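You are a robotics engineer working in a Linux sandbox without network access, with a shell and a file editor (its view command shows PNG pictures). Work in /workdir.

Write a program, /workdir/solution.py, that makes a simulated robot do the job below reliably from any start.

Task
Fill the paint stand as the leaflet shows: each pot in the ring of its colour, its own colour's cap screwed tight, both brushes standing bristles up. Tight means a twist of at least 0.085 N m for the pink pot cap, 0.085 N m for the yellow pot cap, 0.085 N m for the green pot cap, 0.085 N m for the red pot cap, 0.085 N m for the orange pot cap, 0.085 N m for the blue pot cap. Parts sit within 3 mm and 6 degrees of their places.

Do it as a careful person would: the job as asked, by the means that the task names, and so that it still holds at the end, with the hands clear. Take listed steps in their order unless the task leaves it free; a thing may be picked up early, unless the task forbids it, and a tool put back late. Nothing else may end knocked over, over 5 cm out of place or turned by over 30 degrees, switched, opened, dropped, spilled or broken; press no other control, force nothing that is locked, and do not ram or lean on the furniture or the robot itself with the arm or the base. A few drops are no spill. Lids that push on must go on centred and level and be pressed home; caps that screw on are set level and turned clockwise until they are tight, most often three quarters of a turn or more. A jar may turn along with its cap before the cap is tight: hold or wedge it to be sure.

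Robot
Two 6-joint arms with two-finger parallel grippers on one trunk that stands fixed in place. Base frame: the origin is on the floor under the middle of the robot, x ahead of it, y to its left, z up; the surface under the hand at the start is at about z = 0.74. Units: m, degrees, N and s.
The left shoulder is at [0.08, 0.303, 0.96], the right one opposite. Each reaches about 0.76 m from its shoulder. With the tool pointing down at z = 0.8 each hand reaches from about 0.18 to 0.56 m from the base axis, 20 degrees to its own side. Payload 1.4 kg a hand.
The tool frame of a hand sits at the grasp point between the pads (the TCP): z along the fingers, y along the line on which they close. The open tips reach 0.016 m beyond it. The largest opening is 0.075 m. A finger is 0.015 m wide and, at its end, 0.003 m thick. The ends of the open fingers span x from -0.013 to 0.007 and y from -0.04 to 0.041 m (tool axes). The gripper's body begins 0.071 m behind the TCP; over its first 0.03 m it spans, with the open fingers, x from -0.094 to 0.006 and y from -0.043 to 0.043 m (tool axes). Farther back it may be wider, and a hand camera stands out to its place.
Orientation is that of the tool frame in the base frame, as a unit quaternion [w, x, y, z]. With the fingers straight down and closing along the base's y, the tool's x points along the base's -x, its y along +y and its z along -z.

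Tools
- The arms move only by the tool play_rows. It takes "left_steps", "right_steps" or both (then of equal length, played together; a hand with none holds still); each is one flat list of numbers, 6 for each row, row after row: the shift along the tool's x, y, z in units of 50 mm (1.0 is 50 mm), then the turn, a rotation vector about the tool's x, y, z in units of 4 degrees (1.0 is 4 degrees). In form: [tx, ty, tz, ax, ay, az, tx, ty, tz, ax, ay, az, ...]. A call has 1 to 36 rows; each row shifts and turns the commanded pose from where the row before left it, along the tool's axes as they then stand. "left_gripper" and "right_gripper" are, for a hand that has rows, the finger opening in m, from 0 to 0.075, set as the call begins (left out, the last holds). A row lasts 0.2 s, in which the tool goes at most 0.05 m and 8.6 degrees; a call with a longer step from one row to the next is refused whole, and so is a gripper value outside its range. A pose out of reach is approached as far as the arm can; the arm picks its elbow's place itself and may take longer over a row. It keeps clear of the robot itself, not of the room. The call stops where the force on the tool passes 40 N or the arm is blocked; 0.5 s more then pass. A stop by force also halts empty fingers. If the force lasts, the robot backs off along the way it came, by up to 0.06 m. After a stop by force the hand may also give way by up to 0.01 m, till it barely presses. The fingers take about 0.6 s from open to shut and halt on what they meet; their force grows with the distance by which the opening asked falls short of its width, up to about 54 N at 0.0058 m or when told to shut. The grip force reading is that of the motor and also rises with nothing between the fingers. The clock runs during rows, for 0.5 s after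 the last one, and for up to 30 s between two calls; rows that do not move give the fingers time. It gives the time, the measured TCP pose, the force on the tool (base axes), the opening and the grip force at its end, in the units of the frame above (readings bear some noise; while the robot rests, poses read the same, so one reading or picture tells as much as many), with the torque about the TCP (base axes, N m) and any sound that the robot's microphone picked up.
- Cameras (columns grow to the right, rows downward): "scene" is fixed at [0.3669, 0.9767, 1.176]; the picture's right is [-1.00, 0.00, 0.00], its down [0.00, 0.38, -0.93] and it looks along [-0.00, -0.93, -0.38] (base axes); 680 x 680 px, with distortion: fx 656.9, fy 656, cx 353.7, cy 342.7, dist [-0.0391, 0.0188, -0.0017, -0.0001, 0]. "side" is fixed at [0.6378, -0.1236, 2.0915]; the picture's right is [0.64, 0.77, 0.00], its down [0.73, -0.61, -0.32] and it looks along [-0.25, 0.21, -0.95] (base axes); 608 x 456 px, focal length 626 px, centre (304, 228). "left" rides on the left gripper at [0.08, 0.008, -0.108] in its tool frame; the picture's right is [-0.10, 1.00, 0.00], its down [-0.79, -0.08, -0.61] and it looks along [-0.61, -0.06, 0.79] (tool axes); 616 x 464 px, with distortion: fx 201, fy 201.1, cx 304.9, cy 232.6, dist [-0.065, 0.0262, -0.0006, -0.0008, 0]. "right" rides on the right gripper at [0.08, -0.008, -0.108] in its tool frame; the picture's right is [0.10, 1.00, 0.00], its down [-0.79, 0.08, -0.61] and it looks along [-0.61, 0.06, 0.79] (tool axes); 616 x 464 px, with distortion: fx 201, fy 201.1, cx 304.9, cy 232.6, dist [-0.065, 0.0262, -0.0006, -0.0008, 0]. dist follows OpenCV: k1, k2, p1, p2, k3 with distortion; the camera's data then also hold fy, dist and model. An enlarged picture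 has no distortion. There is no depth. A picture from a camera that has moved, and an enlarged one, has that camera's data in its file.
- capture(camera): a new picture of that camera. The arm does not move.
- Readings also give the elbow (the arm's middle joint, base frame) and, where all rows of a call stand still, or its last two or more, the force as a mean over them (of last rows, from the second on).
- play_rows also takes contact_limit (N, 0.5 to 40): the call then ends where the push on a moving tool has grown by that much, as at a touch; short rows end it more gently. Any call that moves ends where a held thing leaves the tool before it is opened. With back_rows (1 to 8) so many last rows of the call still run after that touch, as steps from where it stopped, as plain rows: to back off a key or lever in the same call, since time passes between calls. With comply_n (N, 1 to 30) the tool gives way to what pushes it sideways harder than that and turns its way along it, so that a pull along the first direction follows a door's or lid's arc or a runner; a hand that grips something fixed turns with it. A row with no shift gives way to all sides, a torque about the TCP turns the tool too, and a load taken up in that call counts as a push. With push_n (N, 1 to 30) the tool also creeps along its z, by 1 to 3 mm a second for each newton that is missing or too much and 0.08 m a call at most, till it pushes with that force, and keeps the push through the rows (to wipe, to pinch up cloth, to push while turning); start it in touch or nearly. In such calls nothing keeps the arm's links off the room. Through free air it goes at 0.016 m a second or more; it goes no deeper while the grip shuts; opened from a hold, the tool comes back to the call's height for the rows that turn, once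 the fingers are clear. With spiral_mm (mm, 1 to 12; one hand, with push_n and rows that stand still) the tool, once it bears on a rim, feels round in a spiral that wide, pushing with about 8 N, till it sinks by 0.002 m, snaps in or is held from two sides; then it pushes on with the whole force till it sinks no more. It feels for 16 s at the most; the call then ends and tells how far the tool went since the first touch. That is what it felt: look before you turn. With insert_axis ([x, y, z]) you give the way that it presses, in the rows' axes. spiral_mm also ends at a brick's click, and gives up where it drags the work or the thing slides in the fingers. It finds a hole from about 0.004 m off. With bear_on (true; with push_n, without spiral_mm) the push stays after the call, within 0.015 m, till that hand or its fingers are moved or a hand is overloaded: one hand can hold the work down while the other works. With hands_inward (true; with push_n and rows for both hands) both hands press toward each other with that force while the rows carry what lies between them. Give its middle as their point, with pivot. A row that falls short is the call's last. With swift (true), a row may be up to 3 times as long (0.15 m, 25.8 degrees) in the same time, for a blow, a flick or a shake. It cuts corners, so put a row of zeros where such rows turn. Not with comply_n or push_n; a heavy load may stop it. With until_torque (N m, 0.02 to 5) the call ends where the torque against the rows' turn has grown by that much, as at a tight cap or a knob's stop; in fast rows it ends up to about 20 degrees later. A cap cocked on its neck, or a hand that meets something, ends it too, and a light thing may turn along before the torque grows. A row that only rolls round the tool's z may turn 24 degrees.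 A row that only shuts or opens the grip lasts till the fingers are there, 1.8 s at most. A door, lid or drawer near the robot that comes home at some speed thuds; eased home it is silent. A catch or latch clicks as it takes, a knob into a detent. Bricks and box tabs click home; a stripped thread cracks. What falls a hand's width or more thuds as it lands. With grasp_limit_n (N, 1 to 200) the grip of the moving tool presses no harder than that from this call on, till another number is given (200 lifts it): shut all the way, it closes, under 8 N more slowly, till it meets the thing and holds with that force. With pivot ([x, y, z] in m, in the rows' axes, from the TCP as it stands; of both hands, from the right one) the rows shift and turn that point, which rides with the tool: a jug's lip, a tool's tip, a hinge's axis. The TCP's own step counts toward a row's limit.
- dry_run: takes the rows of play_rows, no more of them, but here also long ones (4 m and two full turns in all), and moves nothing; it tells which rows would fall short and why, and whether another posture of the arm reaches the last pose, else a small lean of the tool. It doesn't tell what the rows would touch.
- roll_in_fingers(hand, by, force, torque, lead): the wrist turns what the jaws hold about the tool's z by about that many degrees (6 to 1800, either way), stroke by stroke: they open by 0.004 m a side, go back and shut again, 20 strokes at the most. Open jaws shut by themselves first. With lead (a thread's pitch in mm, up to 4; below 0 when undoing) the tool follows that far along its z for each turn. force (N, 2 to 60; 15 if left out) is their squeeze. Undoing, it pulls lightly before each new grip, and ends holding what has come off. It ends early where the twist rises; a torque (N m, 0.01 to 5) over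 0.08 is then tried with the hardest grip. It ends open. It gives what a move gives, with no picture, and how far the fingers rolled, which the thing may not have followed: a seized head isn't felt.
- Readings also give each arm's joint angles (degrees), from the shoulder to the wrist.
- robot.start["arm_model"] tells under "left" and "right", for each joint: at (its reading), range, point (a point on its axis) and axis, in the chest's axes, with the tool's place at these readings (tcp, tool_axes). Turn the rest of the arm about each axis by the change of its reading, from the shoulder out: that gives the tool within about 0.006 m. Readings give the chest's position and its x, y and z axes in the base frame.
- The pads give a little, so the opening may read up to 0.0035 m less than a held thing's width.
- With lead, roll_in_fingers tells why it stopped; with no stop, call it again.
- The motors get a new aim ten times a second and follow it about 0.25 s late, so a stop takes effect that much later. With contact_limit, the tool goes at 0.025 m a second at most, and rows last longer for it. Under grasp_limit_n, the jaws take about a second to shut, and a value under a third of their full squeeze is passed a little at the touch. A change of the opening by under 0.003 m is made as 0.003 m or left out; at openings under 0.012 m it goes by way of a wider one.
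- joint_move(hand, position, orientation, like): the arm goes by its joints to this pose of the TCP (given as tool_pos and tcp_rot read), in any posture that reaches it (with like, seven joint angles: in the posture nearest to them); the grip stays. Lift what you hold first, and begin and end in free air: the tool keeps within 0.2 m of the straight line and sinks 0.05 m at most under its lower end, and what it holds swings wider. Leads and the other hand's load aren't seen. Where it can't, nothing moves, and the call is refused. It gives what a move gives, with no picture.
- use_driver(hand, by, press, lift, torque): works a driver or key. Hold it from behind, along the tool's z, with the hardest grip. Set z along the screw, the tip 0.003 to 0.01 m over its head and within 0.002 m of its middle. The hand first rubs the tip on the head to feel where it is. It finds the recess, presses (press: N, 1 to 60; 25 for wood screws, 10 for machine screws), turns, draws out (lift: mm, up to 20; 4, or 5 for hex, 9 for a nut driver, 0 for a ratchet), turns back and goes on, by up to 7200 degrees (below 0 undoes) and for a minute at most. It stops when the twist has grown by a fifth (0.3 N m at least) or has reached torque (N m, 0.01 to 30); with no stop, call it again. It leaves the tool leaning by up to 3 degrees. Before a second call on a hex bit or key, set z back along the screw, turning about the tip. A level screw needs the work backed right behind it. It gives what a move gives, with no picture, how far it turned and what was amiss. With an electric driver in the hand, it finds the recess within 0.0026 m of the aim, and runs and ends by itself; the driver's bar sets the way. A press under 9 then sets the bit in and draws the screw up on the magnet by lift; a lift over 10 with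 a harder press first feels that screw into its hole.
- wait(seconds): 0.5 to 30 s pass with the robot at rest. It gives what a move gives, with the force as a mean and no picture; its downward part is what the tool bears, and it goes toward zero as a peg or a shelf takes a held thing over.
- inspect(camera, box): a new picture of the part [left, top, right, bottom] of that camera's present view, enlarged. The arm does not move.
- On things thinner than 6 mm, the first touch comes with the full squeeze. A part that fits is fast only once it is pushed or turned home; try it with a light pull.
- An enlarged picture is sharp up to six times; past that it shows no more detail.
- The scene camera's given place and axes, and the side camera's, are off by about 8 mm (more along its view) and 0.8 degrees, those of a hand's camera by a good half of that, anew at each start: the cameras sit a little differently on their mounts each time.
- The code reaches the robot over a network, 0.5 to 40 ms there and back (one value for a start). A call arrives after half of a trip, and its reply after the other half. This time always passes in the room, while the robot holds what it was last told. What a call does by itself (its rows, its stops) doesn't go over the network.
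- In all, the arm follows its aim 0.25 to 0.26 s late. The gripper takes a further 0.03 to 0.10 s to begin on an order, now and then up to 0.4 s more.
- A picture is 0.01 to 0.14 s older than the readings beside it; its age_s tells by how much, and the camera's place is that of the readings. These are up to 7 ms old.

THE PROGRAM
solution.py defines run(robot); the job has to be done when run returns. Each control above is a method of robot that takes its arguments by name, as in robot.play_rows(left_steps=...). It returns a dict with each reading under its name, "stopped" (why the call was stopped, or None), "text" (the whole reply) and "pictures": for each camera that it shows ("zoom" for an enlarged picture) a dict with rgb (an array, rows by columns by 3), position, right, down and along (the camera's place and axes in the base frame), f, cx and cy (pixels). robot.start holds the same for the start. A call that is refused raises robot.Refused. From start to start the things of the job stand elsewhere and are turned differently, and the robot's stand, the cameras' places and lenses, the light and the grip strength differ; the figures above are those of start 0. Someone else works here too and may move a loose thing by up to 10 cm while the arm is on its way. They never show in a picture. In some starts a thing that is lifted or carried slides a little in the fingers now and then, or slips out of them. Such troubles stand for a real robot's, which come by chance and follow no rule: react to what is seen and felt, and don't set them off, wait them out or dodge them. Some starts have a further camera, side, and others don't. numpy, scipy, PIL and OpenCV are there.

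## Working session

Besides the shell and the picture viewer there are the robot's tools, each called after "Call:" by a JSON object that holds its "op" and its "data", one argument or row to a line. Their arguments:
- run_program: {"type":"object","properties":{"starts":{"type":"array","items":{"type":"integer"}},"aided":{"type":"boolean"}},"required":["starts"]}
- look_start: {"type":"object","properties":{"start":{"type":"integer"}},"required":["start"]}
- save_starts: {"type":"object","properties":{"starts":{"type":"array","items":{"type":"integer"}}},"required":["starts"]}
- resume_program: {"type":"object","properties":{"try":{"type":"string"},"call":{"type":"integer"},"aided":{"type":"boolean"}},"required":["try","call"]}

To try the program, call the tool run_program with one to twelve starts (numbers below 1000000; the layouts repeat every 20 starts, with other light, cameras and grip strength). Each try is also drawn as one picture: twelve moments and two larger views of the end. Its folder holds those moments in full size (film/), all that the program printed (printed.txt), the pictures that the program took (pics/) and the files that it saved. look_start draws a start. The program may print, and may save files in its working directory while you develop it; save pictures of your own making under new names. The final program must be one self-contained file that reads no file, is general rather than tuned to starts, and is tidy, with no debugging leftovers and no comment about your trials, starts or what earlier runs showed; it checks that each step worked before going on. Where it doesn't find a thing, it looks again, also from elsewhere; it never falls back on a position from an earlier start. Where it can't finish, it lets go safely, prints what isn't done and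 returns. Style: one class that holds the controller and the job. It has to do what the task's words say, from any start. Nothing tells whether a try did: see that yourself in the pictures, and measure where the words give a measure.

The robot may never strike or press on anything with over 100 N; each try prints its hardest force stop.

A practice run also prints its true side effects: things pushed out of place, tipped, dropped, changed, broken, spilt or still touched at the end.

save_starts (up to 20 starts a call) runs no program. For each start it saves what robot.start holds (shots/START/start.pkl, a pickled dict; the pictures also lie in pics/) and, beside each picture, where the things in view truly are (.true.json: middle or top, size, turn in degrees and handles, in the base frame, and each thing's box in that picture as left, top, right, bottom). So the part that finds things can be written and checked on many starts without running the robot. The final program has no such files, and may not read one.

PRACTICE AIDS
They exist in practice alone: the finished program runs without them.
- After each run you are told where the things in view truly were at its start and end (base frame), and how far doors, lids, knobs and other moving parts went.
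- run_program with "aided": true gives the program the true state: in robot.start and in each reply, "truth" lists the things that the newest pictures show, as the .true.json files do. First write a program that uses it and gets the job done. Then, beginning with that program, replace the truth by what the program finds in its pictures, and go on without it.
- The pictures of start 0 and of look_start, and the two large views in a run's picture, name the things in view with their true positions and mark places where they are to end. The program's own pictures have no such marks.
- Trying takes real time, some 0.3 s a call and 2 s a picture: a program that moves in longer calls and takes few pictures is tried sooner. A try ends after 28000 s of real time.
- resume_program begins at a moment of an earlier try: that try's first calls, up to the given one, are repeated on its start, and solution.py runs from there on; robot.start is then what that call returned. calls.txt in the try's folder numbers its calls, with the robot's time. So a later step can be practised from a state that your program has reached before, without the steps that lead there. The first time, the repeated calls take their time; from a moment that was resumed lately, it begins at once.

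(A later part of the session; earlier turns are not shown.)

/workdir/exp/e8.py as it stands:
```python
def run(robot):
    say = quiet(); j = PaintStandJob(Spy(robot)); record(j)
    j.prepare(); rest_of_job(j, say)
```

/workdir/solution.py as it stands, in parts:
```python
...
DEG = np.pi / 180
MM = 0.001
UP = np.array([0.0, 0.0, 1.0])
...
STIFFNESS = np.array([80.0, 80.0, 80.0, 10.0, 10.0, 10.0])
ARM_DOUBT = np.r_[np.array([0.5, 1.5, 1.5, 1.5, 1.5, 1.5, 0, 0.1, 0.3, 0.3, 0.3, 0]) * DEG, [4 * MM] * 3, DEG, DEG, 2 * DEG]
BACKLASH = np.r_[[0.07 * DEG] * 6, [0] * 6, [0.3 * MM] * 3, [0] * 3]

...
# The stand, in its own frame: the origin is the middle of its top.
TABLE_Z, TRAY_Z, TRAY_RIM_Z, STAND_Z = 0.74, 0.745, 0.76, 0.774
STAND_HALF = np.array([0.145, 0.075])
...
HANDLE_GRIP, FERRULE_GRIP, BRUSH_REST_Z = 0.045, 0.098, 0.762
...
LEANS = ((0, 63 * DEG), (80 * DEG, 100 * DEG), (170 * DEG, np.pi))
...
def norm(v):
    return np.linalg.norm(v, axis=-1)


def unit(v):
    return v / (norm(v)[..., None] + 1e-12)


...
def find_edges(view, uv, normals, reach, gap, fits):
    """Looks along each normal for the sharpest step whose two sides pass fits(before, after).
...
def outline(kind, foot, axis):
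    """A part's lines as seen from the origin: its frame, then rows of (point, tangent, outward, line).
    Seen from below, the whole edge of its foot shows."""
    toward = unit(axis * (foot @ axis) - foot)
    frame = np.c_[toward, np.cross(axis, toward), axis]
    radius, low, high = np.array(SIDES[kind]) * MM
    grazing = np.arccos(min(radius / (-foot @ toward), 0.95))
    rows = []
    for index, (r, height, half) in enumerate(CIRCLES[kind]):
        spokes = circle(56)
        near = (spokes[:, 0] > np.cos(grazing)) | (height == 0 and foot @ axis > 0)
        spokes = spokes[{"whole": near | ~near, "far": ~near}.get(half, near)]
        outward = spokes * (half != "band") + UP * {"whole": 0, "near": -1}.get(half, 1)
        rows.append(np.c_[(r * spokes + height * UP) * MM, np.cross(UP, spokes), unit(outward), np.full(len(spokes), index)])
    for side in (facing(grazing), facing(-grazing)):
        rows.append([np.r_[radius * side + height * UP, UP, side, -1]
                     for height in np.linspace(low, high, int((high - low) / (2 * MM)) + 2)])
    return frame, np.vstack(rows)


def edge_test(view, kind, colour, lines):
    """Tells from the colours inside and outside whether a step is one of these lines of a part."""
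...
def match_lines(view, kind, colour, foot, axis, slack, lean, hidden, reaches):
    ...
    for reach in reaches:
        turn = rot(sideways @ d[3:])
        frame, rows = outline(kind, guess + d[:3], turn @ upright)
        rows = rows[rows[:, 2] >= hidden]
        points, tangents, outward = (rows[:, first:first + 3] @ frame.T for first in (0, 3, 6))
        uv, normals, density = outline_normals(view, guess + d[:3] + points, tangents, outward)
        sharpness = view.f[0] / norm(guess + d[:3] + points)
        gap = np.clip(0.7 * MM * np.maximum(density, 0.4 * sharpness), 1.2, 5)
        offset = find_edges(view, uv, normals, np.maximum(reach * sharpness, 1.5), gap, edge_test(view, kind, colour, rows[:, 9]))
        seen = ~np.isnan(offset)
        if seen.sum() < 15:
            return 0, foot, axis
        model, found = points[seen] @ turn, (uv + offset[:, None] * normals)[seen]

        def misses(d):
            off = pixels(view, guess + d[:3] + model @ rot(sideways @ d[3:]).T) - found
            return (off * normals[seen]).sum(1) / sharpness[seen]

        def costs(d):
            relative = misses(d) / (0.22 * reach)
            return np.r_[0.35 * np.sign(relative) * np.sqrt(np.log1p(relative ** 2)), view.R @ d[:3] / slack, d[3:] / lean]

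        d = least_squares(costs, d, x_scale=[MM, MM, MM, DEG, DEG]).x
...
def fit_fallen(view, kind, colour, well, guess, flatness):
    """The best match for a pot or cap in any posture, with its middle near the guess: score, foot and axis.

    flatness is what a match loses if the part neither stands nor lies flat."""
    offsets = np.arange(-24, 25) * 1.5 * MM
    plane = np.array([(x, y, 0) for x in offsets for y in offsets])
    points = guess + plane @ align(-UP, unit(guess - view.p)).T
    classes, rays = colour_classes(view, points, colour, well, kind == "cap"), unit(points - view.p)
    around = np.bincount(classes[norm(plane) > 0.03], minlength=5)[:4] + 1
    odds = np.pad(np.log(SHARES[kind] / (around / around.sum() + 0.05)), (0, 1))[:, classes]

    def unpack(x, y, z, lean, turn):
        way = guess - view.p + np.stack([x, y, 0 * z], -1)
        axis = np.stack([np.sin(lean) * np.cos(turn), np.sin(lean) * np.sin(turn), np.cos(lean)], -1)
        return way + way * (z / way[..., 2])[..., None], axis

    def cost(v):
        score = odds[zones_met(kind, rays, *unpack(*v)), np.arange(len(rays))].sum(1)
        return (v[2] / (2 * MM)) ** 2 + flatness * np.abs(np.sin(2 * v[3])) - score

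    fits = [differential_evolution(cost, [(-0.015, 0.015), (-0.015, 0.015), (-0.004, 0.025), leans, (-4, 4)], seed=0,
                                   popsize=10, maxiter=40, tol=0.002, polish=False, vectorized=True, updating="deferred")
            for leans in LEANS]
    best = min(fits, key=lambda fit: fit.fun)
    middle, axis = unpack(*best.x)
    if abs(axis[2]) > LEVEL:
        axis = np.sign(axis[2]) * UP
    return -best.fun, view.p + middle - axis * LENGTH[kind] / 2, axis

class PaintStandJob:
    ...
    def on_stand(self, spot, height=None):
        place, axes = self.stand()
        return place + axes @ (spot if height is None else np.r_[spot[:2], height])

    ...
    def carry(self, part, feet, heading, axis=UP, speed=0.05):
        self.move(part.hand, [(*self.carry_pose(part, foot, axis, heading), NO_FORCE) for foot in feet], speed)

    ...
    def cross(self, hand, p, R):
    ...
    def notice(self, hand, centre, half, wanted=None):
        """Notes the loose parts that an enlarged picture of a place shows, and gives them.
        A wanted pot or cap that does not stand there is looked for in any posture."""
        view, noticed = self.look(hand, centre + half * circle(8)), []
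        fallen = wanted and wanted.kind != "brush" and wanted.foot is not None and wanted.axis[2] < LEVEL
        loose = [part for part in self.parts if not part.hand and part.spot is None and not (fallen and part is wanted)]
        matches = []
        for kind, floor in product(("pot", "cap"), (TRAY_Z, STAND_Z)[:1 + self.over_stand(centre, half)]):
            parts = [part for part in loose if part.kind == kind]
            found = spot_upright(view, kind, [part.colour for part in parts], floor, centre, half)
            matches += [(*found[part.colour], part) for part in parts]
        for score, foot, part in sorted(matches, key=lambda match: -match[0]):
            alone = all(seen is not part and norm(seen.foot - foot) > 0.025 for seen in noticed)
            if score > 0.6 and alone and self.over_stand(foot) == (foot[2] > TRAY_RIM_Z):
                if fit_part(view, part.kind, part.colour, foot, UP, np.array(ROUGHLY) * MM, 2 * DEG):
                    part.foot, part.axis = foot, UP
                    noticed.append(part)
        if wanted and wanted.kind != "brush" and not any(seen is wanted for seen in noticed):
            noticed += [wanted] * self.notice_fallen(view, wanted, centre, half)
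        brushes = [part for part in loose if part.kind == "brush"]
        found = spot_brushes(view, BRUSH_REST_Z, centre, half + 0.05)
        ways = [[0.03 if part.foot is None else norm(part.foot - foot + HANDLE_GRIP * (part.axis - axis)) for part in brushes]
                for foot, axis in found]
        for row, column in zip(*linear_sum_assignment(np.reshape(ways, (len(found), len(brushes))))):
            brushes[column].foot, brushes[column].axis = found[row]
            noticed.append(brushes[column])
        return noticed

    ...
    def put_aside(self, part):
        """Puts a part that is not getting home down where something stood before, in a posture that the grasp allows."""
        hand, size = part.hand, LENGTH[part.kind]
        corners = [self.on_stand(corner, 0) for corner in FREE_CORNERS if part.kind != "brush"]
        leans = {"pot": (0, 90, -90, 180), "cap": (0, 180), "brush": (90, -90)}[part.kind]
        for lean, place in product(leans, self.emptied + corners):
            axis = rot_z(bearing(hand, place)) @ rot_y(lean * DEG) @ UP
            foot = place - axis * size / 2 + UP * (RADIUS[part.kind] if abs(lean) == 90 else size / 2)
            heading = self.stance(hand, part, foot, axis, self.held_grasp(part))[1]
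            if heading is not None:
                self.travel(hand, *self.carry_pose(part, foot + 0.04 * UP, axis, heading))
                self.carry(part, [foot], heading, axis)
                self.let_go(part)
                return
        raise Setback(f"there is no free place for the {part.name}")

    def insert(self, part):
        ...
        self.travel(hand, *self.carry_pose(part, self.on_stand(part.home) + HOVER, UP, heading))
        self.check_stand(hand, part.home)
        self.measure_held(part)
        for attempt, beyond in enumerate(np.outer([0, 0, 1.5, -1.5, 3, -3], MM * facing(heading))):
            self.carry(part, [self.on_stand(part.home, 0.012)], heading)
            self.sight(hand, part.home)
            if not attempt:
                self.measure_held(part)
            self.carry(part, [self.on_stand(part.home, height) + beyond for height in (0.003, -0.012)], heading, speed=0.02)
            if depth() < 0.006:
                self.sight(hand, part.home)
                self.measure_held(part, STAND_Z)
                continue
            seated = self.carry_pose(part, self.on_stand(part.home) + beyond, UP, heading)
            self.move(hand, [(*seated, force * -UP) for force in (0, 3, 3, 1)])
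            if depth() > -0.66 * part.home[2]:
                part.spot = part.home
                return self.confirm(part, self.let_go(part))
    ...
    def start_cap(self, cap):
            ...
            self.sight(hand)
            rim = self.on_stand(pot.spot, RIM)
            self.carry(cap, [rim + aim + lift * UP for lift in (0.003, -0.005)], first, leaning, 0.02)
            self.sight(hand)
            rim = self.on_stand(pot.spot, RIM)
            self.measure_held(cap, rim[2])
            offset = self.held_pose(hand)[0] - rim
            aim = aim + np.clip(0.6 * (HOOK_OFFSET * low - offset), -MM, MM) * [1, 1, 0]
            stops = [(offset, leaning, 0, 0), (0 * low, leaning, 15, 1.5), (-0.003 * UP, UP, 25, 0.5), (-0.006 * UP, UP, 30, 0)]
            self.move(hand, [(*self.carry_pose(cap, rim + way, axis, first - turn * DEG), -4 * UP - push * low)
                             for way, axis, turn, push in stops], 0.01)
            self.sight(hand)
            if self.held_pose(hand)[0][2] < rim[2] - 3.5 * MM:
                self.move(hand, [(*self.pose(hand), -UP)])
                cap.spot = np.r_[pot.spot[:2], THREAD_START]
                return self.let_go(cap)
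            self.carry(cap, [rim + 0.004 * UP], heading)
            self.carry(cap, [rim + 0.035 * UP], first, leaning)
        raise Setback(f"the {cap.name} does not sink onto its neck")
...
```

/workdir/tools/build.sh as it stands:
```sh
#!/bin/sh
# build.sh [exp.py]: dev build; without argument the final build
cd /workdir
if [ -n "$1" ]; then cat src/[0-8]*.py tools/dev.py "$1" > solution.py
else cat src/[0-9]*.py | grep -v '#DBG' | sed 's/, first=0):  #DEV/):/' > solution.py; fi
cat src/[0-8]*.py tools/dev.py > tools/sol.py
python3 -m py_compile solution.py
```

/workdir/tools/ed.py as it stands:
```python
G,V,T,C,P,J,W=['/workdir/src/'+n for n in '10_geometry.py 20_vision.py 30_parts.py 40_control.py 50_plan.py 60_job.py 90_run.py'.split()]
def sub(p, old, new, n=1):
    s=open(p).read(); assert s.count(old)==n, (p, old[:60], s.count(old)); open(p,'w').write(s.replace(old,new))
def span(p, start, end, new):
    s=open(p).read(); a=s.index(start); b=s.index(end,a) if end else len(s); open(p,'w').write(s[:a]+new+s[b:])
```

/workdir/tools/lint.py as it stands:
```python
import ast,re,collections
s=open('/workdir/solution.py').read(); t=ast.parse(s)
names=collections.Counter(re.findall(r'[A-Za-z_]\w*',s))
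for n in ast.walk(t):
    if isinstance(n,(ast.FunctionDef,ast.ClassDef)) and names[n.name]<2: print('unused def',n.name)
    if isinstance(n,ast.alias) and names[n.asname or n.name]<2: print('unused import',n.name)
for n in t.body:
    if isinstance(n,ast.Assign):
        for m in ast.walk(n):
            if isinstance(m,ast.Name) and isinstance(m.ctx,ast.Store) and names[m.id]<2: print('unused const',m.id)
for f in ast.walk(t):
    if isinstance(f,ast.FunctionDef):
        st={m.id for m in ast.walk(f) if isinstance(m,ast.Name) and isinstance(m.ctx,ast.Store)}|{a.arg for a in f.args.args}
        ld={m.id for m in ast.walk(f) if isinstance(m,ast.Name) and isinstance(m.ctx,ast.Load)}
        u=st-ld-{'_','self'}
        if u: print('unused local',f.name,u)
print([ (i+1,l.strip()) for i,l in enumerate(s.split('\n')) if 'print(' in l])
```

```bash
cd /workdir/tools && cat > p60.py <<'E'
from ed import *
sub(G,"ARM_DOUBT = np.r_[np.array([0.5, 1.5, 1.5, 1.5, 1.5, 1.5, 0, 0.1, 0.3, 0.3, 0.3, 0]) * DEG, [4 * MM] * 3, DEG, DEG, 2 * DEG]",
"ARM_DOUBT = np.r_[np.array([0.5, 1.5, 1.5, 1.5, 1.5, 1.5, 0, 0.1, 0.3, 0.3, 0.3, 0]) * DEG,\n                  [4 * MM] * 3, DEG, DEG, 2 * DEG]")
sub(G,"TABLE_Z, TRAY_Z, TRAY_RIM_Z, STAND_Z = 0.74, 0.745, 0.76, 0.774","TRAY_Z, TRAY_RIM_Z, STAND_Z = 0.745, 0.76, 0.774")
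sub(T,"""        rows.append(np.c_[(r * spokes + height * UP) * MM, np.cross(UP, spokes), unit(outward), np.full(len(spokes), index)])
""","""        points = (r * spokes + height * UP) * MM
        rows.append(np.c_[points, np.cross(UP, spokes), unit(outward), np.full(len(spokes), index)])
""")
sub(T,"""        offset = find_edges(view, uv, normals, np.maximum(reach * sharpness, 1.5), gap, edge_test(view, kind, colour, rows[:, 9]))
""","""        fits = edge_test(view, kind, colour, rows[:, 9])
        offset = find_edges(view, uv, normals, np.maximum(reach * sharpness, 1.5), gap, fits)
""")
sub(T,"""            return np.r_[0.35 * np.sign(relative) * np.sqrt(np.log1p(relative ** 2)), view.R @ d[:3] / slack, d[3:] / lean]
""","""            softened = 0.35 * np.sign(relative) * np.sqrt(np.log1p(relative ** 2))
            return np.r_[softened, view.R @ d[:3] / slack, d[3:] / lean]
""")
sub(T,"""    fits = [differential_evolution(cost, [(-0.015, 0.015), (-0.015, 0.015), (-0.004, 0.025), leans, (-4, 4)], seed=0,
                                   popsize=10, maxiter=40, tol=0.002, polish=False, vectorized=True, updating="deferred")
            for leans in LEANS]
""","""    fits = [differential_evolution(cost, [(-0.015, 0.015), (-0.015, 0.015), (-0.004, 0.025), leans, (-4, 4)],
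                                   seed=0, popsize=10, maxiter=40, tol=0.002, polish=False, vectorized=True,
                                   updating="deferred") for leans in LEANS]
""")
sub(P,"""        ways = [[0.03 if part.foot is None else norm(part.foot - foot + HANDLE_GRIP * (part.axis - axis)) for part in brushes]
                for foot, axis in found]
""","""        ways = [[0.03 if part.foot is None else norm(part.foot - foot + HANDLE_GRIP * (part.axis - axis))
                 for part in brushes] for foot, axis in found]
""")
sub(J,'''"""Puts a part that is not getting home down where something stood before, in a posture that the grasp allows."""''',
'''"""Sets a part that is not getting home down on a free place, in a posture that the grasp allows."""''')
sub(J,"""            self.carry(part, [self.on_stand(part.home, height) + beyond for height in (0.003, -0.012)], heading, speed=0.02)
""","""            feet = [self.on_stand(part.home, height) + beyond for height in (0.003, -0.012)]
            self.carry(part, feet, heading, speed=0.02)
""")
sub(J,"""            stops = [(offset, leaning, 0, 0), (0 * low, leaning, 15, 1.5), (-0.003 * UP, UP, 25, 0.5), (-0.006 * UP, UP, 30, 0)]
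""","""            stops = [(offset, leaning, 0, 0), (0 * low, leaning, 15, 1.5),
                     (-0.003 * UP, UP, 25, 0.5), (-0.006 * UP, UP, 30, 0)]
""")
E
python3 p60.py && cd .. && grep -n TABLE_Z src/*.py tools/dev.py exp/e8.py exp/e15.py; tools/build.sh && awk 'length>120 {print FNR": "$0}' solution.py; python3 tools/lint.py; cp solution.py ck/solution_v3.py
```

```text
unused def run
unused def __init__
[(1602, 'print(f"Setback: {trouble}")'), (1643, 'print(f"Not done: {\', \'.join(undone)}." if undone else "The paint stand is filled.")')]
```

Call:
{"op": "run_program", "data": {
  "starts": [400,401,402,403,404,405,408,409,410,411,413,416],
  "aided": false
}}

```text
start 400: the program ran to its end; ended at 1678 s after 1249 calls; force stops 0; side effects: none; picture: runs/055_start400/film.png
truly, at the start (base frame, m): paint stand middle [0.387, 0.135, 0.757], turned 96.0 degrees; pink paint pot middle [0.472, 0.471, 0.763], turned -38.0 degrees; yellow paint pot middle [0.313, 0.464, 0.763], turned -138.0 degrees; green paint pot middle [0.373, 0.372, 0.763], turned 10.0 degrees; red paint pot middle [0.476, 0.381, 0.763], turned -13.0 degrees; orange paint pot middle [0.316, 0.374, 0.763], turned -113.0 degrees; blue paint pot middle [0.413, 0.476, 0.763], turned -74.0 degrees; chubby brush middle [0.356, -0.199, 0.762], turned -92.0 degrees; chubby brush middle [0.355, -0.245, 0.762], turned -92.0 degrees; pink pot cap middle [0.294, -0.148, 0.751], turned -132.0 degrees; yellow pot cap middle [0.446, -0.153, 0.751], turned -52.0 degrees; green pot cap middle [0.356, -0.096, 0.751], turned -112.0 degrees; red pot cap middle [0.28, -0.094, 0.751], turned -152.0 degrees; orange pot cap middle [0.37, -0.151, 0.751], turned -92.0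 degrees; blue pot cap middle [0.431, -0.099, 0.751], turned -72.0 degrees; cap tray middle [0.361, -0.164, 0.75], turned -92.0 degrees
truly, at the end (base frame, m): paint stand middle [0.388, 0.135, 0.757], turned 96.0 degrees; pink paint pot middle [0.362, 0.068, 0.779], turned 73.0 degrees; yellow paint pot middle [0.354, 0.132, 0.779], turned -43.0 degrees; green paint pot middle [0.346, 0.195, 0.779], turned 155.0 degrees; red paint pot middle [0.429, 0.076, 0.779], turned 105.0 degrees; orange paint pot middle [0.422, 0.139, 0.779], turned -3.0 degrees; blue paint pot middle [0.415, 0.203, 0.779], turned 50.0 degrees; chubby brush middle [0.368, 0.01, 0.815], turned -53.0 degrees; chubby brush middle [0.349, 0.294, 0.747], turned -78.0 degrees; pink pot cap middle [0.362, 0.068, 0.794], turned 99.0 degrees; yellow pot cap middle [0.354, 0.132, 0.794], turned 158.0 degrees; green pot cap middle [0.346, 0.195, 0.794], turned 129.0 degrees; red pot cap middle [0.429, 0.076, 0.794], turned 83.0 degrees; orange pot cap middle [0.422, 0.139, 0.794], turned 146.0 degrees; blue pot cap middle [0.415, 0.203, 0.794], turned 167.0 degrees; pot tray middle [0.394, 0.423, 0.747], turned -88.0 degrees
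Setback: the green pot is not seen well
Setback: the purple brush is not seen in its place
Setback: the purple brush is not seen in its place
Setback: the purple brush is not seen in its place
Setback: no hand can bring the purple brush to its place
Setback: no hand can bring the purple brush to its place
Setback: no hand can bring the purple brush to its place
Setback: there is no room to take the purple brush from this side
Setback: no hand can bring the purple brush to its place
Setback: no hand can bring the purple brush to its place
Setback: no hand can bring the purple brush to its place
Setback: no hand can bring the purple brush to its place
Setback: no hand can bring the purple brush to its place
Setback: there is no room to take the purple brush from this side
Setback: no hand can bring the purple brush to its place
Setback: no hand can bring the purple brush to its place
Setback: no hand can bring the purple brush to its place
Not done: purple brush.

start 401: the program ran to its end; ended at 1327 s after 780 calls; force stops 0; side effects: none; picture: runs/055_start401/film.png
truly, at the start (base frame, m): paint stand middle [0.54, 0.043, 0.757], turned -169.0 degrees; pink paint pot middle [0.61, 0.348, 0.763], turned -42.0 degrees; yellow paint pot middle [0.45, 0.353, 0.763], turned -142.0 degrees; green paint pot middle [0.522, 0.297, 0.763], turned -78.0 degrees; red paint pot middle [0.607, 0.258, 0.763], turned -17.0 degrees; orange paint pot middle [0.448, 0.263, 0.763], turned -117.0 degrees; blue paint pot middle [0.53, 0.35, 0.763], turned -92.0 degrees; chubby brush middle [0.531, -0.3, 0.762], turned -90.0 degrees; chubby brush middle [0.531, -0.346, 0.762], turned -90.0 degrees; pink pot cap middle [0.467, -0.251, 0.751], turned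 -130.0 degrees; yellow pot cap middle [0.619, -0.251, 0.751], turned -50.0 degrees; green pot cap middle [0.527, -0.197, 0.751], turned -110.0 degrees; red pot cap middle [0.451, -0.197, 0.751], turned -150.0 degrees; orange pot cap middle [0.543, -0.251, 0.751], turned -90.0 degrees; blue pot cap middle [0.603, -0.197, 0.751], turned -70.0 degrees; pot tray middle [0.529, 0.305, 0.747], turned -92.0 degrees
truly, at the end (base frame, m): paint stand middle [0.539, 0.046, 0.757], turned -168.0 degrees; pink paint pot middle [0.608, 0.027, 0.779], turned 93.0 degrees; yellow paint pot middle [0.545, 0.012, 0.779], turned 2.0 degrees; green paint pot middle [0.484, 0.0, 0.779], turned 68.0 degrees; red paint pot middle [0.595, 0.093, 0.779], turned 136.0 degrees; orange paint pot middle [0.532, 0.079, 0.779], turned 31.0 degrees; blue paint pot middle [0.469, 0.066, 0.779], turned 51.0 degrees; chubby brush middle [0.665, 0.039, 0.815], turned -44.0 degrees; chubby brush middle [0.427, -0.013, 0.815], turned -36.0 degrees; pink pot cap middle [0.608, 0.027, 0.794], turned -168.0 degrees; yellow pot cap middle [0.545, 0.012, 0.794], turned 141.0 degrees; green pot cap middle [0.484, 0.0, 0.794], turned 151.0 degrees; red pot cap middle [0.595, 0.093, 0.794], turned 89.0 degrees; orange pot cap middle [0.532, 0.079, 0.794], turned -165.0 degrees; blue pot cap middle [0.469, 0.066, 0.794], turned 177.0 degrees; green plug middle [0.627, -0.503, 0.746], turned -90.0 degrees
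Setback: the green pot is not seen well
Setback: the pink pot slipped out of the fingers
The paint stand is filled.

start 402: the program ran to its end; ended at 1369 s after 802 calls; force stops 0; side effects: none; picture: runs/055_start402/film.png
truly, at the start (base frame, m): paint stand middle [0.534, -0.04, 0.757], turned 13.0 degrees; pink paint pot middle [0.597, 0.34, 0.763], turned -36.0 degrees; yellow paint pot middle [0.438, 0.328, 0.763], turned -136.0 degrees; green paint pot middle [0.509, 0.258, 0.763], turned 117.0 degrees; red paint pot middle [0.604, 0.25, 0.763], turned -11.0 degrees; orange paint pot middle [0.444, 0.238, 0.763], turned -111.0 degrees; blue paint pot middle [0.495, 0.331, 0.763], turned 20.0 degrees; chubby brush middle [0.531, -0.35, 0.762], turned -90.0 degrees; chubby brush middle [0.531, -0.396, 0.762], turned -90.0 degrees; pink pot cap middle [0.467, -0.301, 0.751], turned -130.0 degrees; yellow pot cap middle [0.619, -0.301, 0.751], turned -50.0 degrees; green pot cap middle [0.527, -0.247, 0.751], turned -110.0 degrees; red pot cap middle [0.451, -0.247, 0.751], turned -150.0 degrees; orange pot cap middle [0.543, -0.301, 0.751], turned -90.0 degrees; blue pot cap middle [0.603, -0.247, 0.751], turned -70.0 degrees; pot tray middle [0.521, 0.289, 0.747], turned -86.0 degrees
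truly, at the end (base frame, m): paint stand middle [0.536, -0.04, 0.757], turned 13.0 degrees; pink paint pot middle [0.466, -0.02, 0.779], turned 71.0 degrees; yellow paint pot middle [0.528, -0.006, 0.779], turned -12.0 degrees; green paint pot middle [0.59, 0.008, 0.779], turned -145.0 degrees; red paint pot middle [0.481, -0.086, 0.779], turned 122.0 degrees; orange paint pot middle [0.544, -0.072, 0.779], turned 93.0 degrees; blue paint pot middle [0.605, -0.059, 0.779], turned 131.0 degrees; chubby brush middle [0.409, -0.034, 0.815], turned -44.0 degrees; chubby brush middle [0.647, 0.02, 0.815], turned -35.0 degrees; pink pot cap middle [0.466, -0.02, 0.794], turned 140.0 degrees; yellow pot cap middle [0.528, -0.006, 0.794], turned 169.0 degrees; green pot cap middle [0.59, 0.008, 0.794], turned 100.0 degrees; red pot cap middle [0.481, -0.086, 0.794], turned 76.0 degrees; orange pot cap middle [0.544, -0.072, 0.794], turned -146.0 degrees; blue pot cap middle [0.605, -0.059, 0.794], turned 155.0 degrees; cap tray middle [0.535, -0.314, 0.75], turned -90.0 degrees
The paint stand is filled.

start 403: the program ran to its end; ended at 1371 s after 843 calls; force stops 0; side effects: none; picture: runs/055_start403/film.png
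truly, at the start (base frame, m): paint stand middle [0.381, 0.044, 0.757], turned 27.0 degrees; pink paint pot middle [0.471, 0.377, 0.763], turned -34.0 degrees; yellow paint pot middle [0.312, 0.359, 0.763], turned -134.0 degrees; green paint pot middle [0.402, 0.279, 0.763], turned -59.0 degrees; red paint pot middle [0.481, 0.288, 0.763], turned -9.0 degrees; orange paint pot middle [0.322, 0.27, 0.763], turned -109.0 degrees; blue paint pot middle [0.394, 0.343, 0.763], turned 39.0 degrees; chubby brush middle [0.371, -0.305, 0.762], turned -101.0 degrees; chubby brush middle [0.362, -0.35, 0.762], turned -101.0 degrees; pink pot cap middle [0.318, -0.245, 0.751], turned -141.0 degrees; yellow pot cap middle [0.467, -0.273, 0.751], turned -61.0 degrees; green pot cap middle [0.387, -0.203, 0.751], turned -121.0 degrees; red pot cap middle [0.312, -0.188, 0.751], turned -161.0 degrees; orange pot cap middle [0.392, -0.259, 0.751], turned -101.0 degrees; blue pot cap middle [0.461, -0.217, 0.751], turned -81.0 degrees; pot tray middle [0.397, 0.323, 0.747], turned -84.0 degrees
truly, at the end (base frame, m): paint stand middle [0.382, 0.043, 0.757], turned 27.0 degrees; pink paint pot middle [0.31, 0.044, 0.779], turned 82.0 degrees; yellow paint pot middle [0.367, 0.073, 0.779], turned -6.0 degrees; green paint pot middle [0.424, 0.103, 0.779], turned 80.0 degrees; red paint pot middle [0.341, -0.016, 0.779], turned 121.0 degrees; orange paint pot middle [0.398, 0.013, 0.779], turned 30.0 degrees; blue paint pot middle [0.455, 0.042, 0.779], turned 67.0 degrees; chubby brush middle [0.258, 0.017, 0.815], turned -3.0 degrees; chubby brush middle [0.393, -0.365, 0.76], turned -92.0 degrees; pink pot cap middle [0.31, 0.044, 0.794], turned 69.0 degrees; yellow pot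 cap middle [0.367, 0.073, 0.794], turned -143.0 degrees; green pot cap middle [0.424, 0.103, 0.794], turned 78.0 degrees; red pot cap middle [0.341, -0.016, 0.794], turned 60.0 degrees; orange pot cap middle [0.398, 0.013, 0.794], turned 98.0 degrees; blue pot cap middle [0.455, 0.042, 0.794], turned 56.0 degrees; blue plug middle [0.477, -0.537, 0.746], turned -90.0 degrees
Setback: the purple brush slipped out of the fingers
Setback: the fingers did not shut on the purple brush
Setback: the fingers did not shut on the purple brush
Setback: the fingers did not shut on the purple brush
Setback: the purple brush is not seen well
Setback: the purple brush is not seen well
Setback: the purple brush is not seen well
Setback: the purple brush is not seen well
Setback: the purple brush is not seen well
Setback: the fingers did not shut on the purple brush
Setback: the fingers did not shut on the purple brush
Setback: the fingers did not shut on the purple brush
Setback: the purple brush is not seen well
Setback: the fingers did not shut on the purple brush
Setback: the fingers did not shut on the purple brush
Setback: the purple brush is not seen well
Not done: purple brush.

start 404: the program ran to its end; ended at 1309 s after 794 calls; force stops 0; side effects: none; picture: runs/055_start404/film.png
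truly, at the start (base frame, m): paint stand middle [0.489, 0.073, 0.757], turned 127.0 degrees; pink paint pot middle [0.565, 0.42, 0.763], turned -40.0 degrees; yellow paint pot middle [0.405, 0.42, 0.763], turned -140.0 degrees; green paint pot middle [0.508, 0.323, 0.763], turned 156.0 degrees; red paint pot middle [0.565, 0.33, 0.763], turned -15.0 degrees; orange paint pot middle [0.405, 0.33, 0.763], turned -115.0 degrees; blue paint pot middle [0.485, 0.42, 0.763], turned -90.0 degrees; chubby brush middle [0.481, -0.25, 0.762], turned -90.0 degrees; chubby brush middle [0.481, -0.296, 0.762], turned -90.0 degrees; pink pot cap middle [0.417, -0.201, 0.751], turned -130.0 degrees; yellow pot cap middle [0.569, -0.201, 0.751], turned -50.0 degrees; green pot cap middle [0.477, -0.147, 0.751], turned -110.0 degrees; red pot cap middle [0.401, -0.147, 0.751], turned -150.0 degrees; orange pot cap middle [0.493, -0.201, 0.751], turned -90.0 degrees; blue pot cap middle [0.553, -0.147, 0.751], turned -70.0 degrees; cap tray middle [0.485, -0.215, 0.75], turned -90.0 degrees
truly, at the end (base frame, m): paint stand middle [0.49, 0.073, 0.757], turned 127.0 degrees; pink paint pot middle [0.5, 0.002, 0.779], turned -105.0 degrees; yellow paint pot middle [0.463, 0.053, 0.779], turned -38.0 degrees; green paint pot middle [0.425, 0.104, 0.779], turned -92.0 degrees; red paint pot middle [0.555, 0.043, 0.779], turned 116.0 degrees; orange paint pot middle [0.518, 0.094, 0.779], turned 19.0 degrees; blue paint pot middle [0.479, 0.145, 0.779], turned 38.0 degrees; chubby brush middle [0.536, -0.045, 0.815], turned -8.0 degrees; chubby brush middle [0.389, 0.15, 0.815], turned -19.0 degrees; pink pot cap middle [0.5, 0.002, 0.794], turned -146.0 degrees; yellow pot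 cap middle [0.463, 0.053, 0.794], turned -127.0 degrees; green pot cap middle [0.425, 0.104, 0.794], turned 162.0 degrees; red pot cap middle [0.555, 0.043, 0.794], turned 81.0 degrees; orange pot cap middle [0.518, 0.094, 0.794], turned -165.0 degrees; blue pot cap middle [0.479, 0.145, 0.794], turned 163.0 degrees; pot tray middle [0.485, 0.375, 0.747], turned -90.0 degrees
Setback: the yellow cap is not seen well
The paint stand is filled.

start 405: the program ran to its end; ended at 1577 s after 950 calls; force stops 0; side effects: none; picture: runs/055_start405/film.png
truly, at the start (base frame, m): paint stand middle [0.571, -0.091, 0.757], turned 160.0 degrees; pink paint pot middle [0.583, 0.3, 0.763], turned -22.0 degrees; yellow paint pot middle [0.431, 0.25, 0.763], turned -122.0 degrees; green paint pot middle [0.553, 0.209, 0.763], turned 56.0 degrees; red paint pot middle [0.611, 0.215, 0.763], turned 3.0 degrees; orange paint pot middle [0.459, 0.165, 0.763], turned -97.0 degrees; blue paint pot middle [0.507, 0.275, 0.763], turned -72.0 degrees; chubby brush middle [0.51, -0.396, 0.762], turned -88.0 degrees; chubby brush middle [0.511, -0.442, 0.762], turned -88.0 degrees; pink pot cap middle [0.444, -0.349, 0.751], turned -128.0 degrees; yellow pot cap middle [0.596, -0.344, 0.751], turned -48.0 degrees; green pot cap middle [0.502, -0.293, 0.751], turned -108.0 degrees; red pot cap middle [0.426, -0.296, 0.751], turned -148.0 degrees; orange pot cap middle [0.52, -0.347, 0.751], turned -88.0 degrees; blue pot cap middle [0.578, -0.291, 0.751], turned -68.0 degrees; cap tray middle [0.513, -0.361, 0.75], turned -88.0 degrees
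truly, at the end (base frame, m): paint stand middle [0.568, -0.094, 0.757], turned 158.0 degrees; pink paint pot middle [0.614, -0.15, 0.779], turned 79.0 degrees; yellow paint pot middle [0.556, -0.125, 0.779], turned -97.0 degrees; green paint pot middle [0.496, -0.101, 0.779], turned 121.0 degrees; red paint pot middle [0.639, -0.087, 0.779], turned 150.0 degrees; orange paint pot middle [0.58, -0.063, 0.779], turned 17.0 degrees; blue paint pot middle [0.522, -0.038, 0.779], turned -32.0 degrees; chubby brush middle [0.669, -0.172, 0.815], turned 7.0 degrees; chubby brush middle [0.442, -0.08, 0.815], turned -45.0 degrees; pink pot cap middle [0.614, -0.15, 0.794], turned 120.0 degrees; yellow pot cap middle [0.556, -0.125, 0.794], turned 99.0 degrees; green pot cap middle [0.496, -0.101, 0.794], turned 137.0 degrees; red pot cap middle [0.639, -0.087, 0.794], turned 90.0 degrees; orange pot cap middle [0.58, -0.063, 0.794], turned 156.0 degrees; blue pot cap middle [0.522, -0.038, 0.794], turned 63.0 degrees; cap tray middle [0.512, -0.361, 0.75], turned -88.0 degrees
Setback: the green pot is not seen well
Setback: the fingers did not shut on the purple brush
Setback: the purple brush is not seen well
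Setback: the purple brush is not seen well
Setback: the purple brush does not go in
Setback: the stand is not seen where it was
The paint stand is filled.

start 408: the program ran to its end; ended at 1197 s after 694 calls; force stops 0; side effects: none; picture: runs/055_start408/film.png
truly, at the start (base frame, m): paint stand middle [0.363, 0.077, 0.757], turned 167.0 degrees; pink paint pot middle [0.399, 0.391, 0.763], turned -50.0 degrees; yellow paint pot middle [0.241, 0.42, 0.763], turned -150.0 degrees; green paint pot middle [0.304, 0.317, 0.763], turned -75.0 degrees; red paint pot middle [0.383, 0.303, 0.763], turned -25.0 degrees; orange paint pot middle [0.225, 0.332, 0.763], turned -125.0 degrees; blue paint pot middle [0.3, 0.391, 0.763], turned -10.0 degrees; chubby brush middle [0.321, -0.248, 0.762], turned -86.0 degrees; chubby brush middle [0.324, -0.294, 0.762], turned -86.0 degrees; pink pot cap middle [0.254, -0.203, 0.751], turned -126.0 degrees; yellow pot cap middle [0.406, -0.193, 0.751], turned -46.0 degrees; green pot cap middle [0.311, -0.145, 0.751], turned -106.0 degrees; red pot cap middle [0.235, -0.15, 0.751], turned -146.0 degrees; orange pot cap middle [0.33, -0.198, 0.751], turned -86.0 degrees; blue pot cap middle [0.387, -0.14, 0.751], turned -66.0 degrees; cap tray middle [0.323, -0.213, 0.75], turned -86.0 degrees
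truly, at the end (base frame, m): paint stand middle [0.364, 0.077, 0.757], turned 167.0 degrees; pink paint pot middle [0.419, 0.029, 0.779], turned 58.0 degrees; yellow paint pot middle [0.356, 0.044, 0.779], turned -98.0 degrees; green paint pot middle [0.293, 0.059, 0.779], turned 15.0 degrees; red paint pot middle [0.435, 0.095, 0.779], turned 107.0 degrees; orange paint pot middle [0.372, 0.111, 0.779], turned -25.0 degrees; blue paint pot middle [0.31, 0.125, 0.779], turned 85.0 degrees; chubby brush middle [0.475, 0.015, 0.815], turned -50.0 degrees; chubby brush middle [0.238, 0.072, 0.815], turned -12.0 degrees; pink pot cap middle [0.419, 0.029, 0.794], turned 49.0 degrees; yellow pot cap middle [0.356, 0.044, 0.794], turned 149.0 degrees; green pot cap middle [0.293, 0.059, 0.794], turned 107.0 degrees; red pot cap middle [0.435, 0.095, 0.794], turned 118.0 degrees; orange pot cap middle [0.372, 0.111, 0.794], turned 3.0 degrees; blue pot cap middle [0.31, 0.125, 0.794], turned 175.0 degrees; blue plug middle [0.427, -0.513, 0.746], turned -90.0 degrees
The paint stand is filled.

start 409: the program ran to its end; ended at 1315 s after 759 calls; force stops 0; side effects: chubby brush is still touched; picture: runs/055_start409/film.png
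truly, at the start (base frame, m): paint stand middle [0.575, 0.038, 0.757], turned -24.0 degrees; pink paint pot middle [0.606, 0.385, 0.763], turned -32.0 degrees; yellow paint pot middle [0.447, 0.362, 0.763], turned -132.0 degrees; green paint pot middle [0.533, 0.274, 0.763], turned -15.0 degrees; red paint pot middle [0.618, 0.296, 0.763], turned -7.0 degrees; orange paint pot middle [0.46, 0.273, 0.763], turned -107.0 degrees; blue paint pot middle [0.526, 0.338, 0.763], turned 112.0 degrees; chubby brush middle [0.53, -0.295, 0.762], turned -87.0 degrees; chubby brush middle [0.532, -0.341, 0.762], turned -87.0 degrees; pink pot cap middle [0.464, -0.249, 0.751], turned -127.0 degrees; yellow pot cap middle [0.616, -0.242, 0.751], turned -47.0 degrees; green pot cap middle [0.521, -0.192, 0.751], turned -107.0 degrees; red pot cap middle [0.445, -0.195, 0.751], turned -147.0 degrees; orange pot cap middle [0.54, -0.245, 0.751], turned -87.0 degrees; blue pot cap middle [0.597, -0.189, 0.751], turned -67.0 degrees; cap tray middle [0.532, -0.26, 0.75], turned -87.0 degrees
truly, at the end (base frame, m): paint stand middle [0.576, 0.037, 0.757], turned -24.0 degrees; pink paint pot middle [0.532, 0.094, 0.779], turned 102.0 degrees; yellow paint pot middle [0.591, 0.068, 0.779], turned 7.0 degrees; green paint pot middle [0.649, 0.042, 0.779], turned 144.0 degrees; red paint pot middle [0.504, 0.032, 0.779], turned 132.0 degrees; orange paint pot middle [0.562, 0.007, 0.779], turned 36.0 degrees; blue paint pot middle [0.621, -0.02, 0.779], turned -99.0 degrees; chubby brush middle [0.53, -0.294, 0.762], turned -88.0 degrees; chubby brush middle [0.372, 0.622, 0.924], turned 52.0 degrees; pink pot cap middle [0.532, 0.094, 0.794], turned 145.0 degrees; yellow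 pot cap middle [0.591, 0.068, 0.794], turned -135.0 degrees; green pot cap middle [0.649, 0.042, 0.794], turned 171.0 degrees; red pot cap middle [0.504, 0.032, 0.794], turned 82.0 degrees; orange pot cap middle [0.562, 0.007, 0.794], turned 155.0 degrees; blue pot cap middle [0.621, -0.02, 0.794], turned 173.0 degrees; pink plug middle [0.627, 0.623, 0.746], turned -90.0 degrees
Setback: the left hand cannot bring the purple brush to [0.696 0.006 0.747]
Setback: the left hand cannot bring the purple brush to [0.696 0.006 0.747]
Setback: the left hand cannot bring the purple brush to [0.696 0.006 0.747]
Setback: there is no free place for the purple brush
Setback: the left hand cannot bring the purple brush to [0.696 0.006 0.747]
Setback: the left hand cannot bring the purple brush to [0.696 0.006 0.747]
Setback: the left hand cannot bring the purple brush to [0.696 0.006 0.747]
Setback: the left hand cannot bring the purple brush to [0.696 0.006 0.747]
Setback: the left hand cannot bring the purple brush to [0.696 0.006 0.747]
Setback: the left hand cannot bring the purple brush to [0.696 0.006 0.747]
Setback: the left hand cannot bring the purple brush to [0.696 0.006 0.747]
Setback: the left hand cannot bring the purple brush to [0.696 0.006 0.747]
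Setback: the left hand cannot bring the purple brush to [0.696 0.006 0.747]
Setback: the left hand cannot bring the purple brush to [0.696 0.006 0.747]
Setback: the left hand cannot bring the purple brush to [0.696 0.006 0.747]
Setback: the left hand cannot bring the purple brush to [0.696 0.006 0.747]
Setback: there is no free place for the purple brush
Not done: purple brush, purple brush.

start 410: the program ran to its end; ended at 1384 s after 851 calls; force stops 0; side effects: none; picture: runs/055_start410/film.png
truly, at the start (base frame, m): paint stand middle [0.579, -0.087, 0.757], turned 20.0 degrees; pink paint pot middle [0.639, 0.258, 0.763], turned -52.0 degrees; yellow paint pot middle [0.482, 0.292, 0.763], turned -152.0 degrees; green paint pot middle [0.519, 0.223, 0.763], turned -94.0 degrees; red paint pot middle [0.62, 0.17, 0.763], turned -27.0 degrees; orange paint pot middle [0.463, 0.204, 0.763], turned -127.0 degrees; blue paint pot middle [0.56, 0.275, 0.763], turned -102.0 degrees; chubby brush middle [0.512, -0.407, 0.762], turned -90.0 degrees; chubby brush middle [0.512, -0.453, 0.762], turned -90.0 degrees; pink pot cap middle [0.449, -0.358, 0.751], turned -130.0 degrees; yellow pot cap middle [0.601, -0.359, 0.751], turned -50.0 degrees; green pot cap middle [0.509, -0.304, 0.751], turned -110.0 degrees; red pot cap middle [0.433, -0.303, 0.751], turned -150.0 degrees; orange pot cap middle [0.525, -0.358, 0.751], turned -90.0 degrees; blue pot cap middle [0.585, -0.305, 0.751], turned -70.0 degrees; cap tray middle [0.517, -0.372, 0.75], turned -90.0 degrees
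truly, at the end (base frame, m): paint stand middle [0.579, -0.087, 0.757], turned 20.0 degrees; pink paint pot middle [0.507, -0.076, 0.779], turned 77.0 degrees; yellow paint pot middle [0.567, -0.055, 0.779], turned -18.0 degrees; green paint pot middle [0.627, -0.033, 0.779], turned 39.0 degrees; red paint pot middle [0.53, -0.14, 0.779], turned 110.0 degrees; orange paint pot middle [0.591, -0.118, 0.779], turned 3.0 degrees; blue paint pot middle [0.651, -0.096, 0.779], turned 12.0 degrees; chubby brush middle [0.453, -0.097, 0.815], turned -46.0 degrees; chubby brush middle [0.682, -0.013, 0.815], turned -33.0 degrees; pink pot cap middle [0.507, -0.076, 0.794], turned 138.0 degrees; yellow pot cap middle [0.567, -0.055, 0.794], turned -160.0 degrees; green pot cap middle [0.627, -0.033, 0.794], turned 136.0 degrees; red pot cap middle [0.53, -0.14, 0.794], turned 75.0 degrees; orange pot cap middle [0.591, -0.118, 0.794], turned 142.0 degrees; blue pot cap middle [0.651, -0.096, 0.794], turned 140.0 degrees; cap tray middle [0.517, -0.369, 0.75], turned -91.0 degrees
Setback: the orange pot slipped out of the fingers
Setback: no hand can bring the orange pot to its place
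Setback: no hand can bring the orange pot to its place
Setback: no hand can bring the orange pot to its place
Setback: no hand can bring the orange pot to its place
Setback: the orange pot is not seen well
The paint stand is filled.

start 411: the program ran to its end; ended at 1254 s after 739 calls; force stops 0; side effects: none; picture: runs/055_start411/film.png
truly, at the start (base frame, m): paint stand middle [0.48, 0.017, 0.757], turned 161.0 degrees; pink paint pot middle [0.553, 0.371, 0.763], turned -36.0 degrees; yellow paint pot middle [0.394, 0.359, 0.763], turned -136.0 degrees; green paint pot middle [0.48, 0.275, 0.763], turned -61.0 degrees; red paint pot middle [0.56, 0.281, 0.763], turned -11.0 degrees; orange paint pot middle [0.4, 0.269, 0.763], turned -111.0 degrees; blue paint pot middle [0.473, 0.365, 0.763], turned -86.0 degrees; chubby brush middle [0.485, -0.304, 0.762], turned -85.0 degrees; chubby brush middle [0.489, -0.35, 0.762], turned -85.0 degrees; pink pot cap middle [0.417, -0.261, 0.751], turned -125.0 degrees; yellow pot cap middle [0.568, -0.247, 0.751], turned -45.0 degrees; green pot cap middle [0.471, -0.202, 0.751], turned -105.0 degrees; red pot cap middle [0.396, -0.209, 0.751], turned -145.0 degrees; orange pot cap middle [0.492, -0.254, 0.751], turned -85.0 degrees; blue pot cap middle [0.547, -0.195, 0.751], turned -65.0 degrees; pot tray middle [0.477, 0.32, 0.747], turned -86.0 degrees
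truly, at the end (base frame, m): paint stand middle [0.482, 0.017, 0.757], turned 161.0 degrees; pink paint pot middle [0.532, -0.035, 0.779], turned 94.0 degrees; yellow paint pot middle [0.47, -0.015, 0.779], turned -114.0 degrees; green paint pot middle [0.411, 0.005, 0.779], turned 77.0 degrees; red paint pot middle [0.554, 0.029, 0.779], turned 120.0 degrees; orange paint pot middle [0.492, 0.05, 0.779], turned 17.0 degrees; blue paint pot middle [0.432, 0.07, 0.779], turned 53.0 degrees; chubby brush middle [0.587, -0.054, 0.815], turned -99.0 degrees; chubby brush middle [0.355, 0.023, 0.815], turned -41.0 degrees; pink pot cap middle [0.532, -0.035, 0.794], turned 162.0 degrees; yellow pot cap middle [0.47, -0.015, 0.794], turned 120.0 degrees; green pot cap middle [0.411, 0.005, 0.794], turned 168.0 degrees; red pot cap middle [0.554, 0.029, 0.794], turned 87.0 degrees; orange pot cap middle [0.492, 0.05, 0.794], turned -176.0 degrees; blue pot cap middle [0.432, 0.07, 0.794], turned 178.0 degrees; pot tray middle [0.477, 0.32, 0.747], turned -86.0 degrees
The paint stand is filled.

start 413: the program ran to its end; ended at 1335 s after 771 calls; force stops 0; side effects: none; picture: runs/055_start413/film.png
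truly, at the start (base frame, m): paint stand middle [0.571, -0.016, 0.757], turned -78.0 degrees; pink paint pot middle [0.579, 0.327, 0.763], turned -41.0 degrees; yellow paint pot middle [0.419, 0.331, 0.763], turned -141.0 degrees; green paint pot middle [0.486, 0.261, 0.763], turned -23.0 degrees; red paint pot middle [0.577, 0.237, 0.763], turned -16.0 degrees; orange paint pot middle [0.417, 0.241, 0.763], turned -116.0 degrees; blue paint pot middle [0.499, 0.329, 0.763], turned -91.0 degrees; chubby brush middle [0.464, -0.352, 0.762], turned -93.0 degrees; chubby brush middle [0.461, -0.398, 0.762], turned -93.0 degrees; pink pot cap middle [0.403, -0.3, 0.751], turned -133.0 degrees; yellow pot cap middle [0.555, -0.308, 0.751], turned -53.0 degrees; green pot cap middle [0.466, -0.249, 0.751], turned -113.0 degrees; red pot cap middle [0.39, -0.245, 0.751], turned -153.0 degrees; orange pot cap middle [0.479, -0.304, 0.751], turned -93.0 degrees; blue pot cap middle [0.542, -0.254, 0.751], turned -73.0 degrees; cap tray middle [0.47, -0.318, 0.75], turned -93.0 degrees
truly, at the end (base frame, m): paint stand middle [0.573, -0.016, 0.757], turned -78.0 degrees; pink paint pot middle [0.592, 0.054, 0.779], turned 98.0 degrees; yellow paint pot middle [0.605, -0.009, 0.779], turned 20.0 degrees; green paint pot middle [0.619, -0.071, 0.779], turned 106.0 degrees; red paint pot middle [0.526, 0.039, 0.779], turned 131.0 degrees; orange paint pot middle [0.54, -0.023, 0.779], turned 30.0 degrees; blue paint pot middle [0.553, -0.085, 0.779], turned -63.0 degrees; chubby brush middle [0.579, 0.11, 0.815], turned -11.0 degrees; chubby brush middle [0.632, -0.128, 0.815], turned -34.0 degrees; pink pot cap middle [0.592, 0.054, 0.794], turned 156.0 degrees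; yellow pot cap middle [0.605, -0.009, 0.794], turned -117.0 degrees; green pot cap middle [0.619, -0.071, 0.794], turned 129.0 degrees; red pot cap middle [0.526, 0.039, 0.794], turned 80.0 degrees; orange pot cap middle [0.54, -0.023, 0.794], turned -174.0 degrees; blue pot cap middle [0.553, -0.085, 0.794], turned 52.0 degrees; cap tray middle [0.47, -0.317, 0.75], turned -93.0 degrees
Setback: the purple brush is not seen well
The paint stand is filled.

start 416: the program ran to its end; ended at 1656 s after 1302 calls; force stops 0; side effects: none; picture: runs/055_start416/film.png
truly, at the start (base frame, m): paint stand middle [0.328, -0.01, 0.757], turned -149.0 degrees; pink paint pot middle [0.415, 0.307, 0.763], turned -47.0 degrees; yellow paint pot middle [0.256, 0.325, 0.763], turned -147.0 degrees; green paint pot middle [0.344, 0.257, 0.763], turned -55.0 degrees; red paint pot middle [0.405, 0.217, 0.763], turned -22.0 degrees; orange paint pot middle [0.246, 0.236, 0.763], turned -122.0 degrees; blue paint pot middle [0.336, 0.316, 0.763], turned -97.0 degrees; chubby brush middle [0.328, -0.35, 0.762], turned -86.0 degrees; chubby brush middle [0.331, -0.396, 0.762], turned -86.0 degrees; pink pot cap middle [0.26, -0.306, 0.751], turned -126.0 degrees; yellow pot cap middle [0.412, -0.295, 0.751], turned -46.0 degrees; green pot cap middle [0.316, -0.248, 0.751], turned -106.0 degrees; red pot cap middle [0.24, -0.254, 0.751], turned -146.0 degrees; orange pot cap middle [0.336, -0.301, 0.751], turned -86.0 degrees; blue pot cap middle [0.391, -0.242, 0.751], turned -66.0 degrees; pot tray middle [0.33, 0.271, 0.747], turned -97.0 degrees
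truly, at the end (base frame, m): paint stand middle [0.329, -0.01, 0.757], turned -149.0 degrees; pink paint pot middle [0.402, -0.006, 0.779], turned 160.0 degrees; yellow paint pot middle [0.347, -0.04, 0.779], turned -106.0 degrees; green paint pot middle [0.292, -0.073, 0.779], turned 111.0 degrees; red paint pot middle [0.366, 0.052, 0.779], turned 130.0 degrees; orange paint pot middle [0.312, 0.018, 0.779], turned 76.0 degrees; blue paint pot middle [0.257, -0.014, 0.779], turned -25.0 degrees; chubby brush middle [0.337, -0.349, 0.762], turned -84.0 degrees; chubby brush middle [0.198, -0.054, 0.781], turned 8.0 degrees; pink pot cap middle [0.402, -0.006, 0.794], turned -170.0 degrees; yellow pot cap middle [0.347, -0.04, 0.794], turned -140.0 degrees; green pot cap middle [0.292, -0.073, 0.794], turned -155.0 degrees; red pot cap middle [0.366, 0.052, 0.794], turned 20.0 degrees; orange pot cap middle [0.312, 0.018, 0.794], turned -145.0 degrees; blue pot cap middle [0.257, -0.014, 0.794], turned 174.0 degrees; green plug middle [0.427, -0.527, 0.746], turned -90.0 degrees
Setback: the pink pot is not seen well
Setback: the purple brush slipped out of the fingers
Setback: no hand can bring the purple brush to its place
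Setback: no hand can bring the purple brush to its place
Setback: no hand can bring the purple brush to its place
Setback: no hand can bring the purple brush to its place
Setback: no hand can bring the purple brush to its place
Setback: no hand can bring the purple brush to its place
Setback: no hand can bring the purple brush to its place
Setback: no hand can bring the purple brush to its place
Setback: no hand can bring the purple brush to its place
Setback: no hand can bring the purple brush to its place
Setback: no hand can bring the purple brush to its place
Setback: no hand can bring the purple brush to its place
Setback: no hand can bring the purple brush to its place
Setback: no hand can bring the purple brush to its place
Setback: no hand can bring the purple brush to its place
Setback: the purple brush slipped out of the fingers
Setback: no hand can bring the purple brush to its place
Setback: no hand can bring the purple brush to its place
Setback: no hand can bring the purple brush to its place
Setback: no hand can bring the purple brush to its place
Setback: no hand can bring the purple brush to its place
Setback: no hand can bring the purple brush to its place
Setback: no hand can bring the purple brush to its place
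Setback: no hand can bring the purple brush to its place
Setback: no hand can bring the purple brush to its place
Setback: no hand can bring the purple brush to its place
Setback: no hand can bring the purple brush to its place
Setback: no hand can bring the purple brush to its place
Setback: no hand can bring the purple brush to its place
Setback: no hand can bring the purple brush to its place
Setback: no hand can bring the purple brush to its place
Not done: purple brush, purple brush.
```

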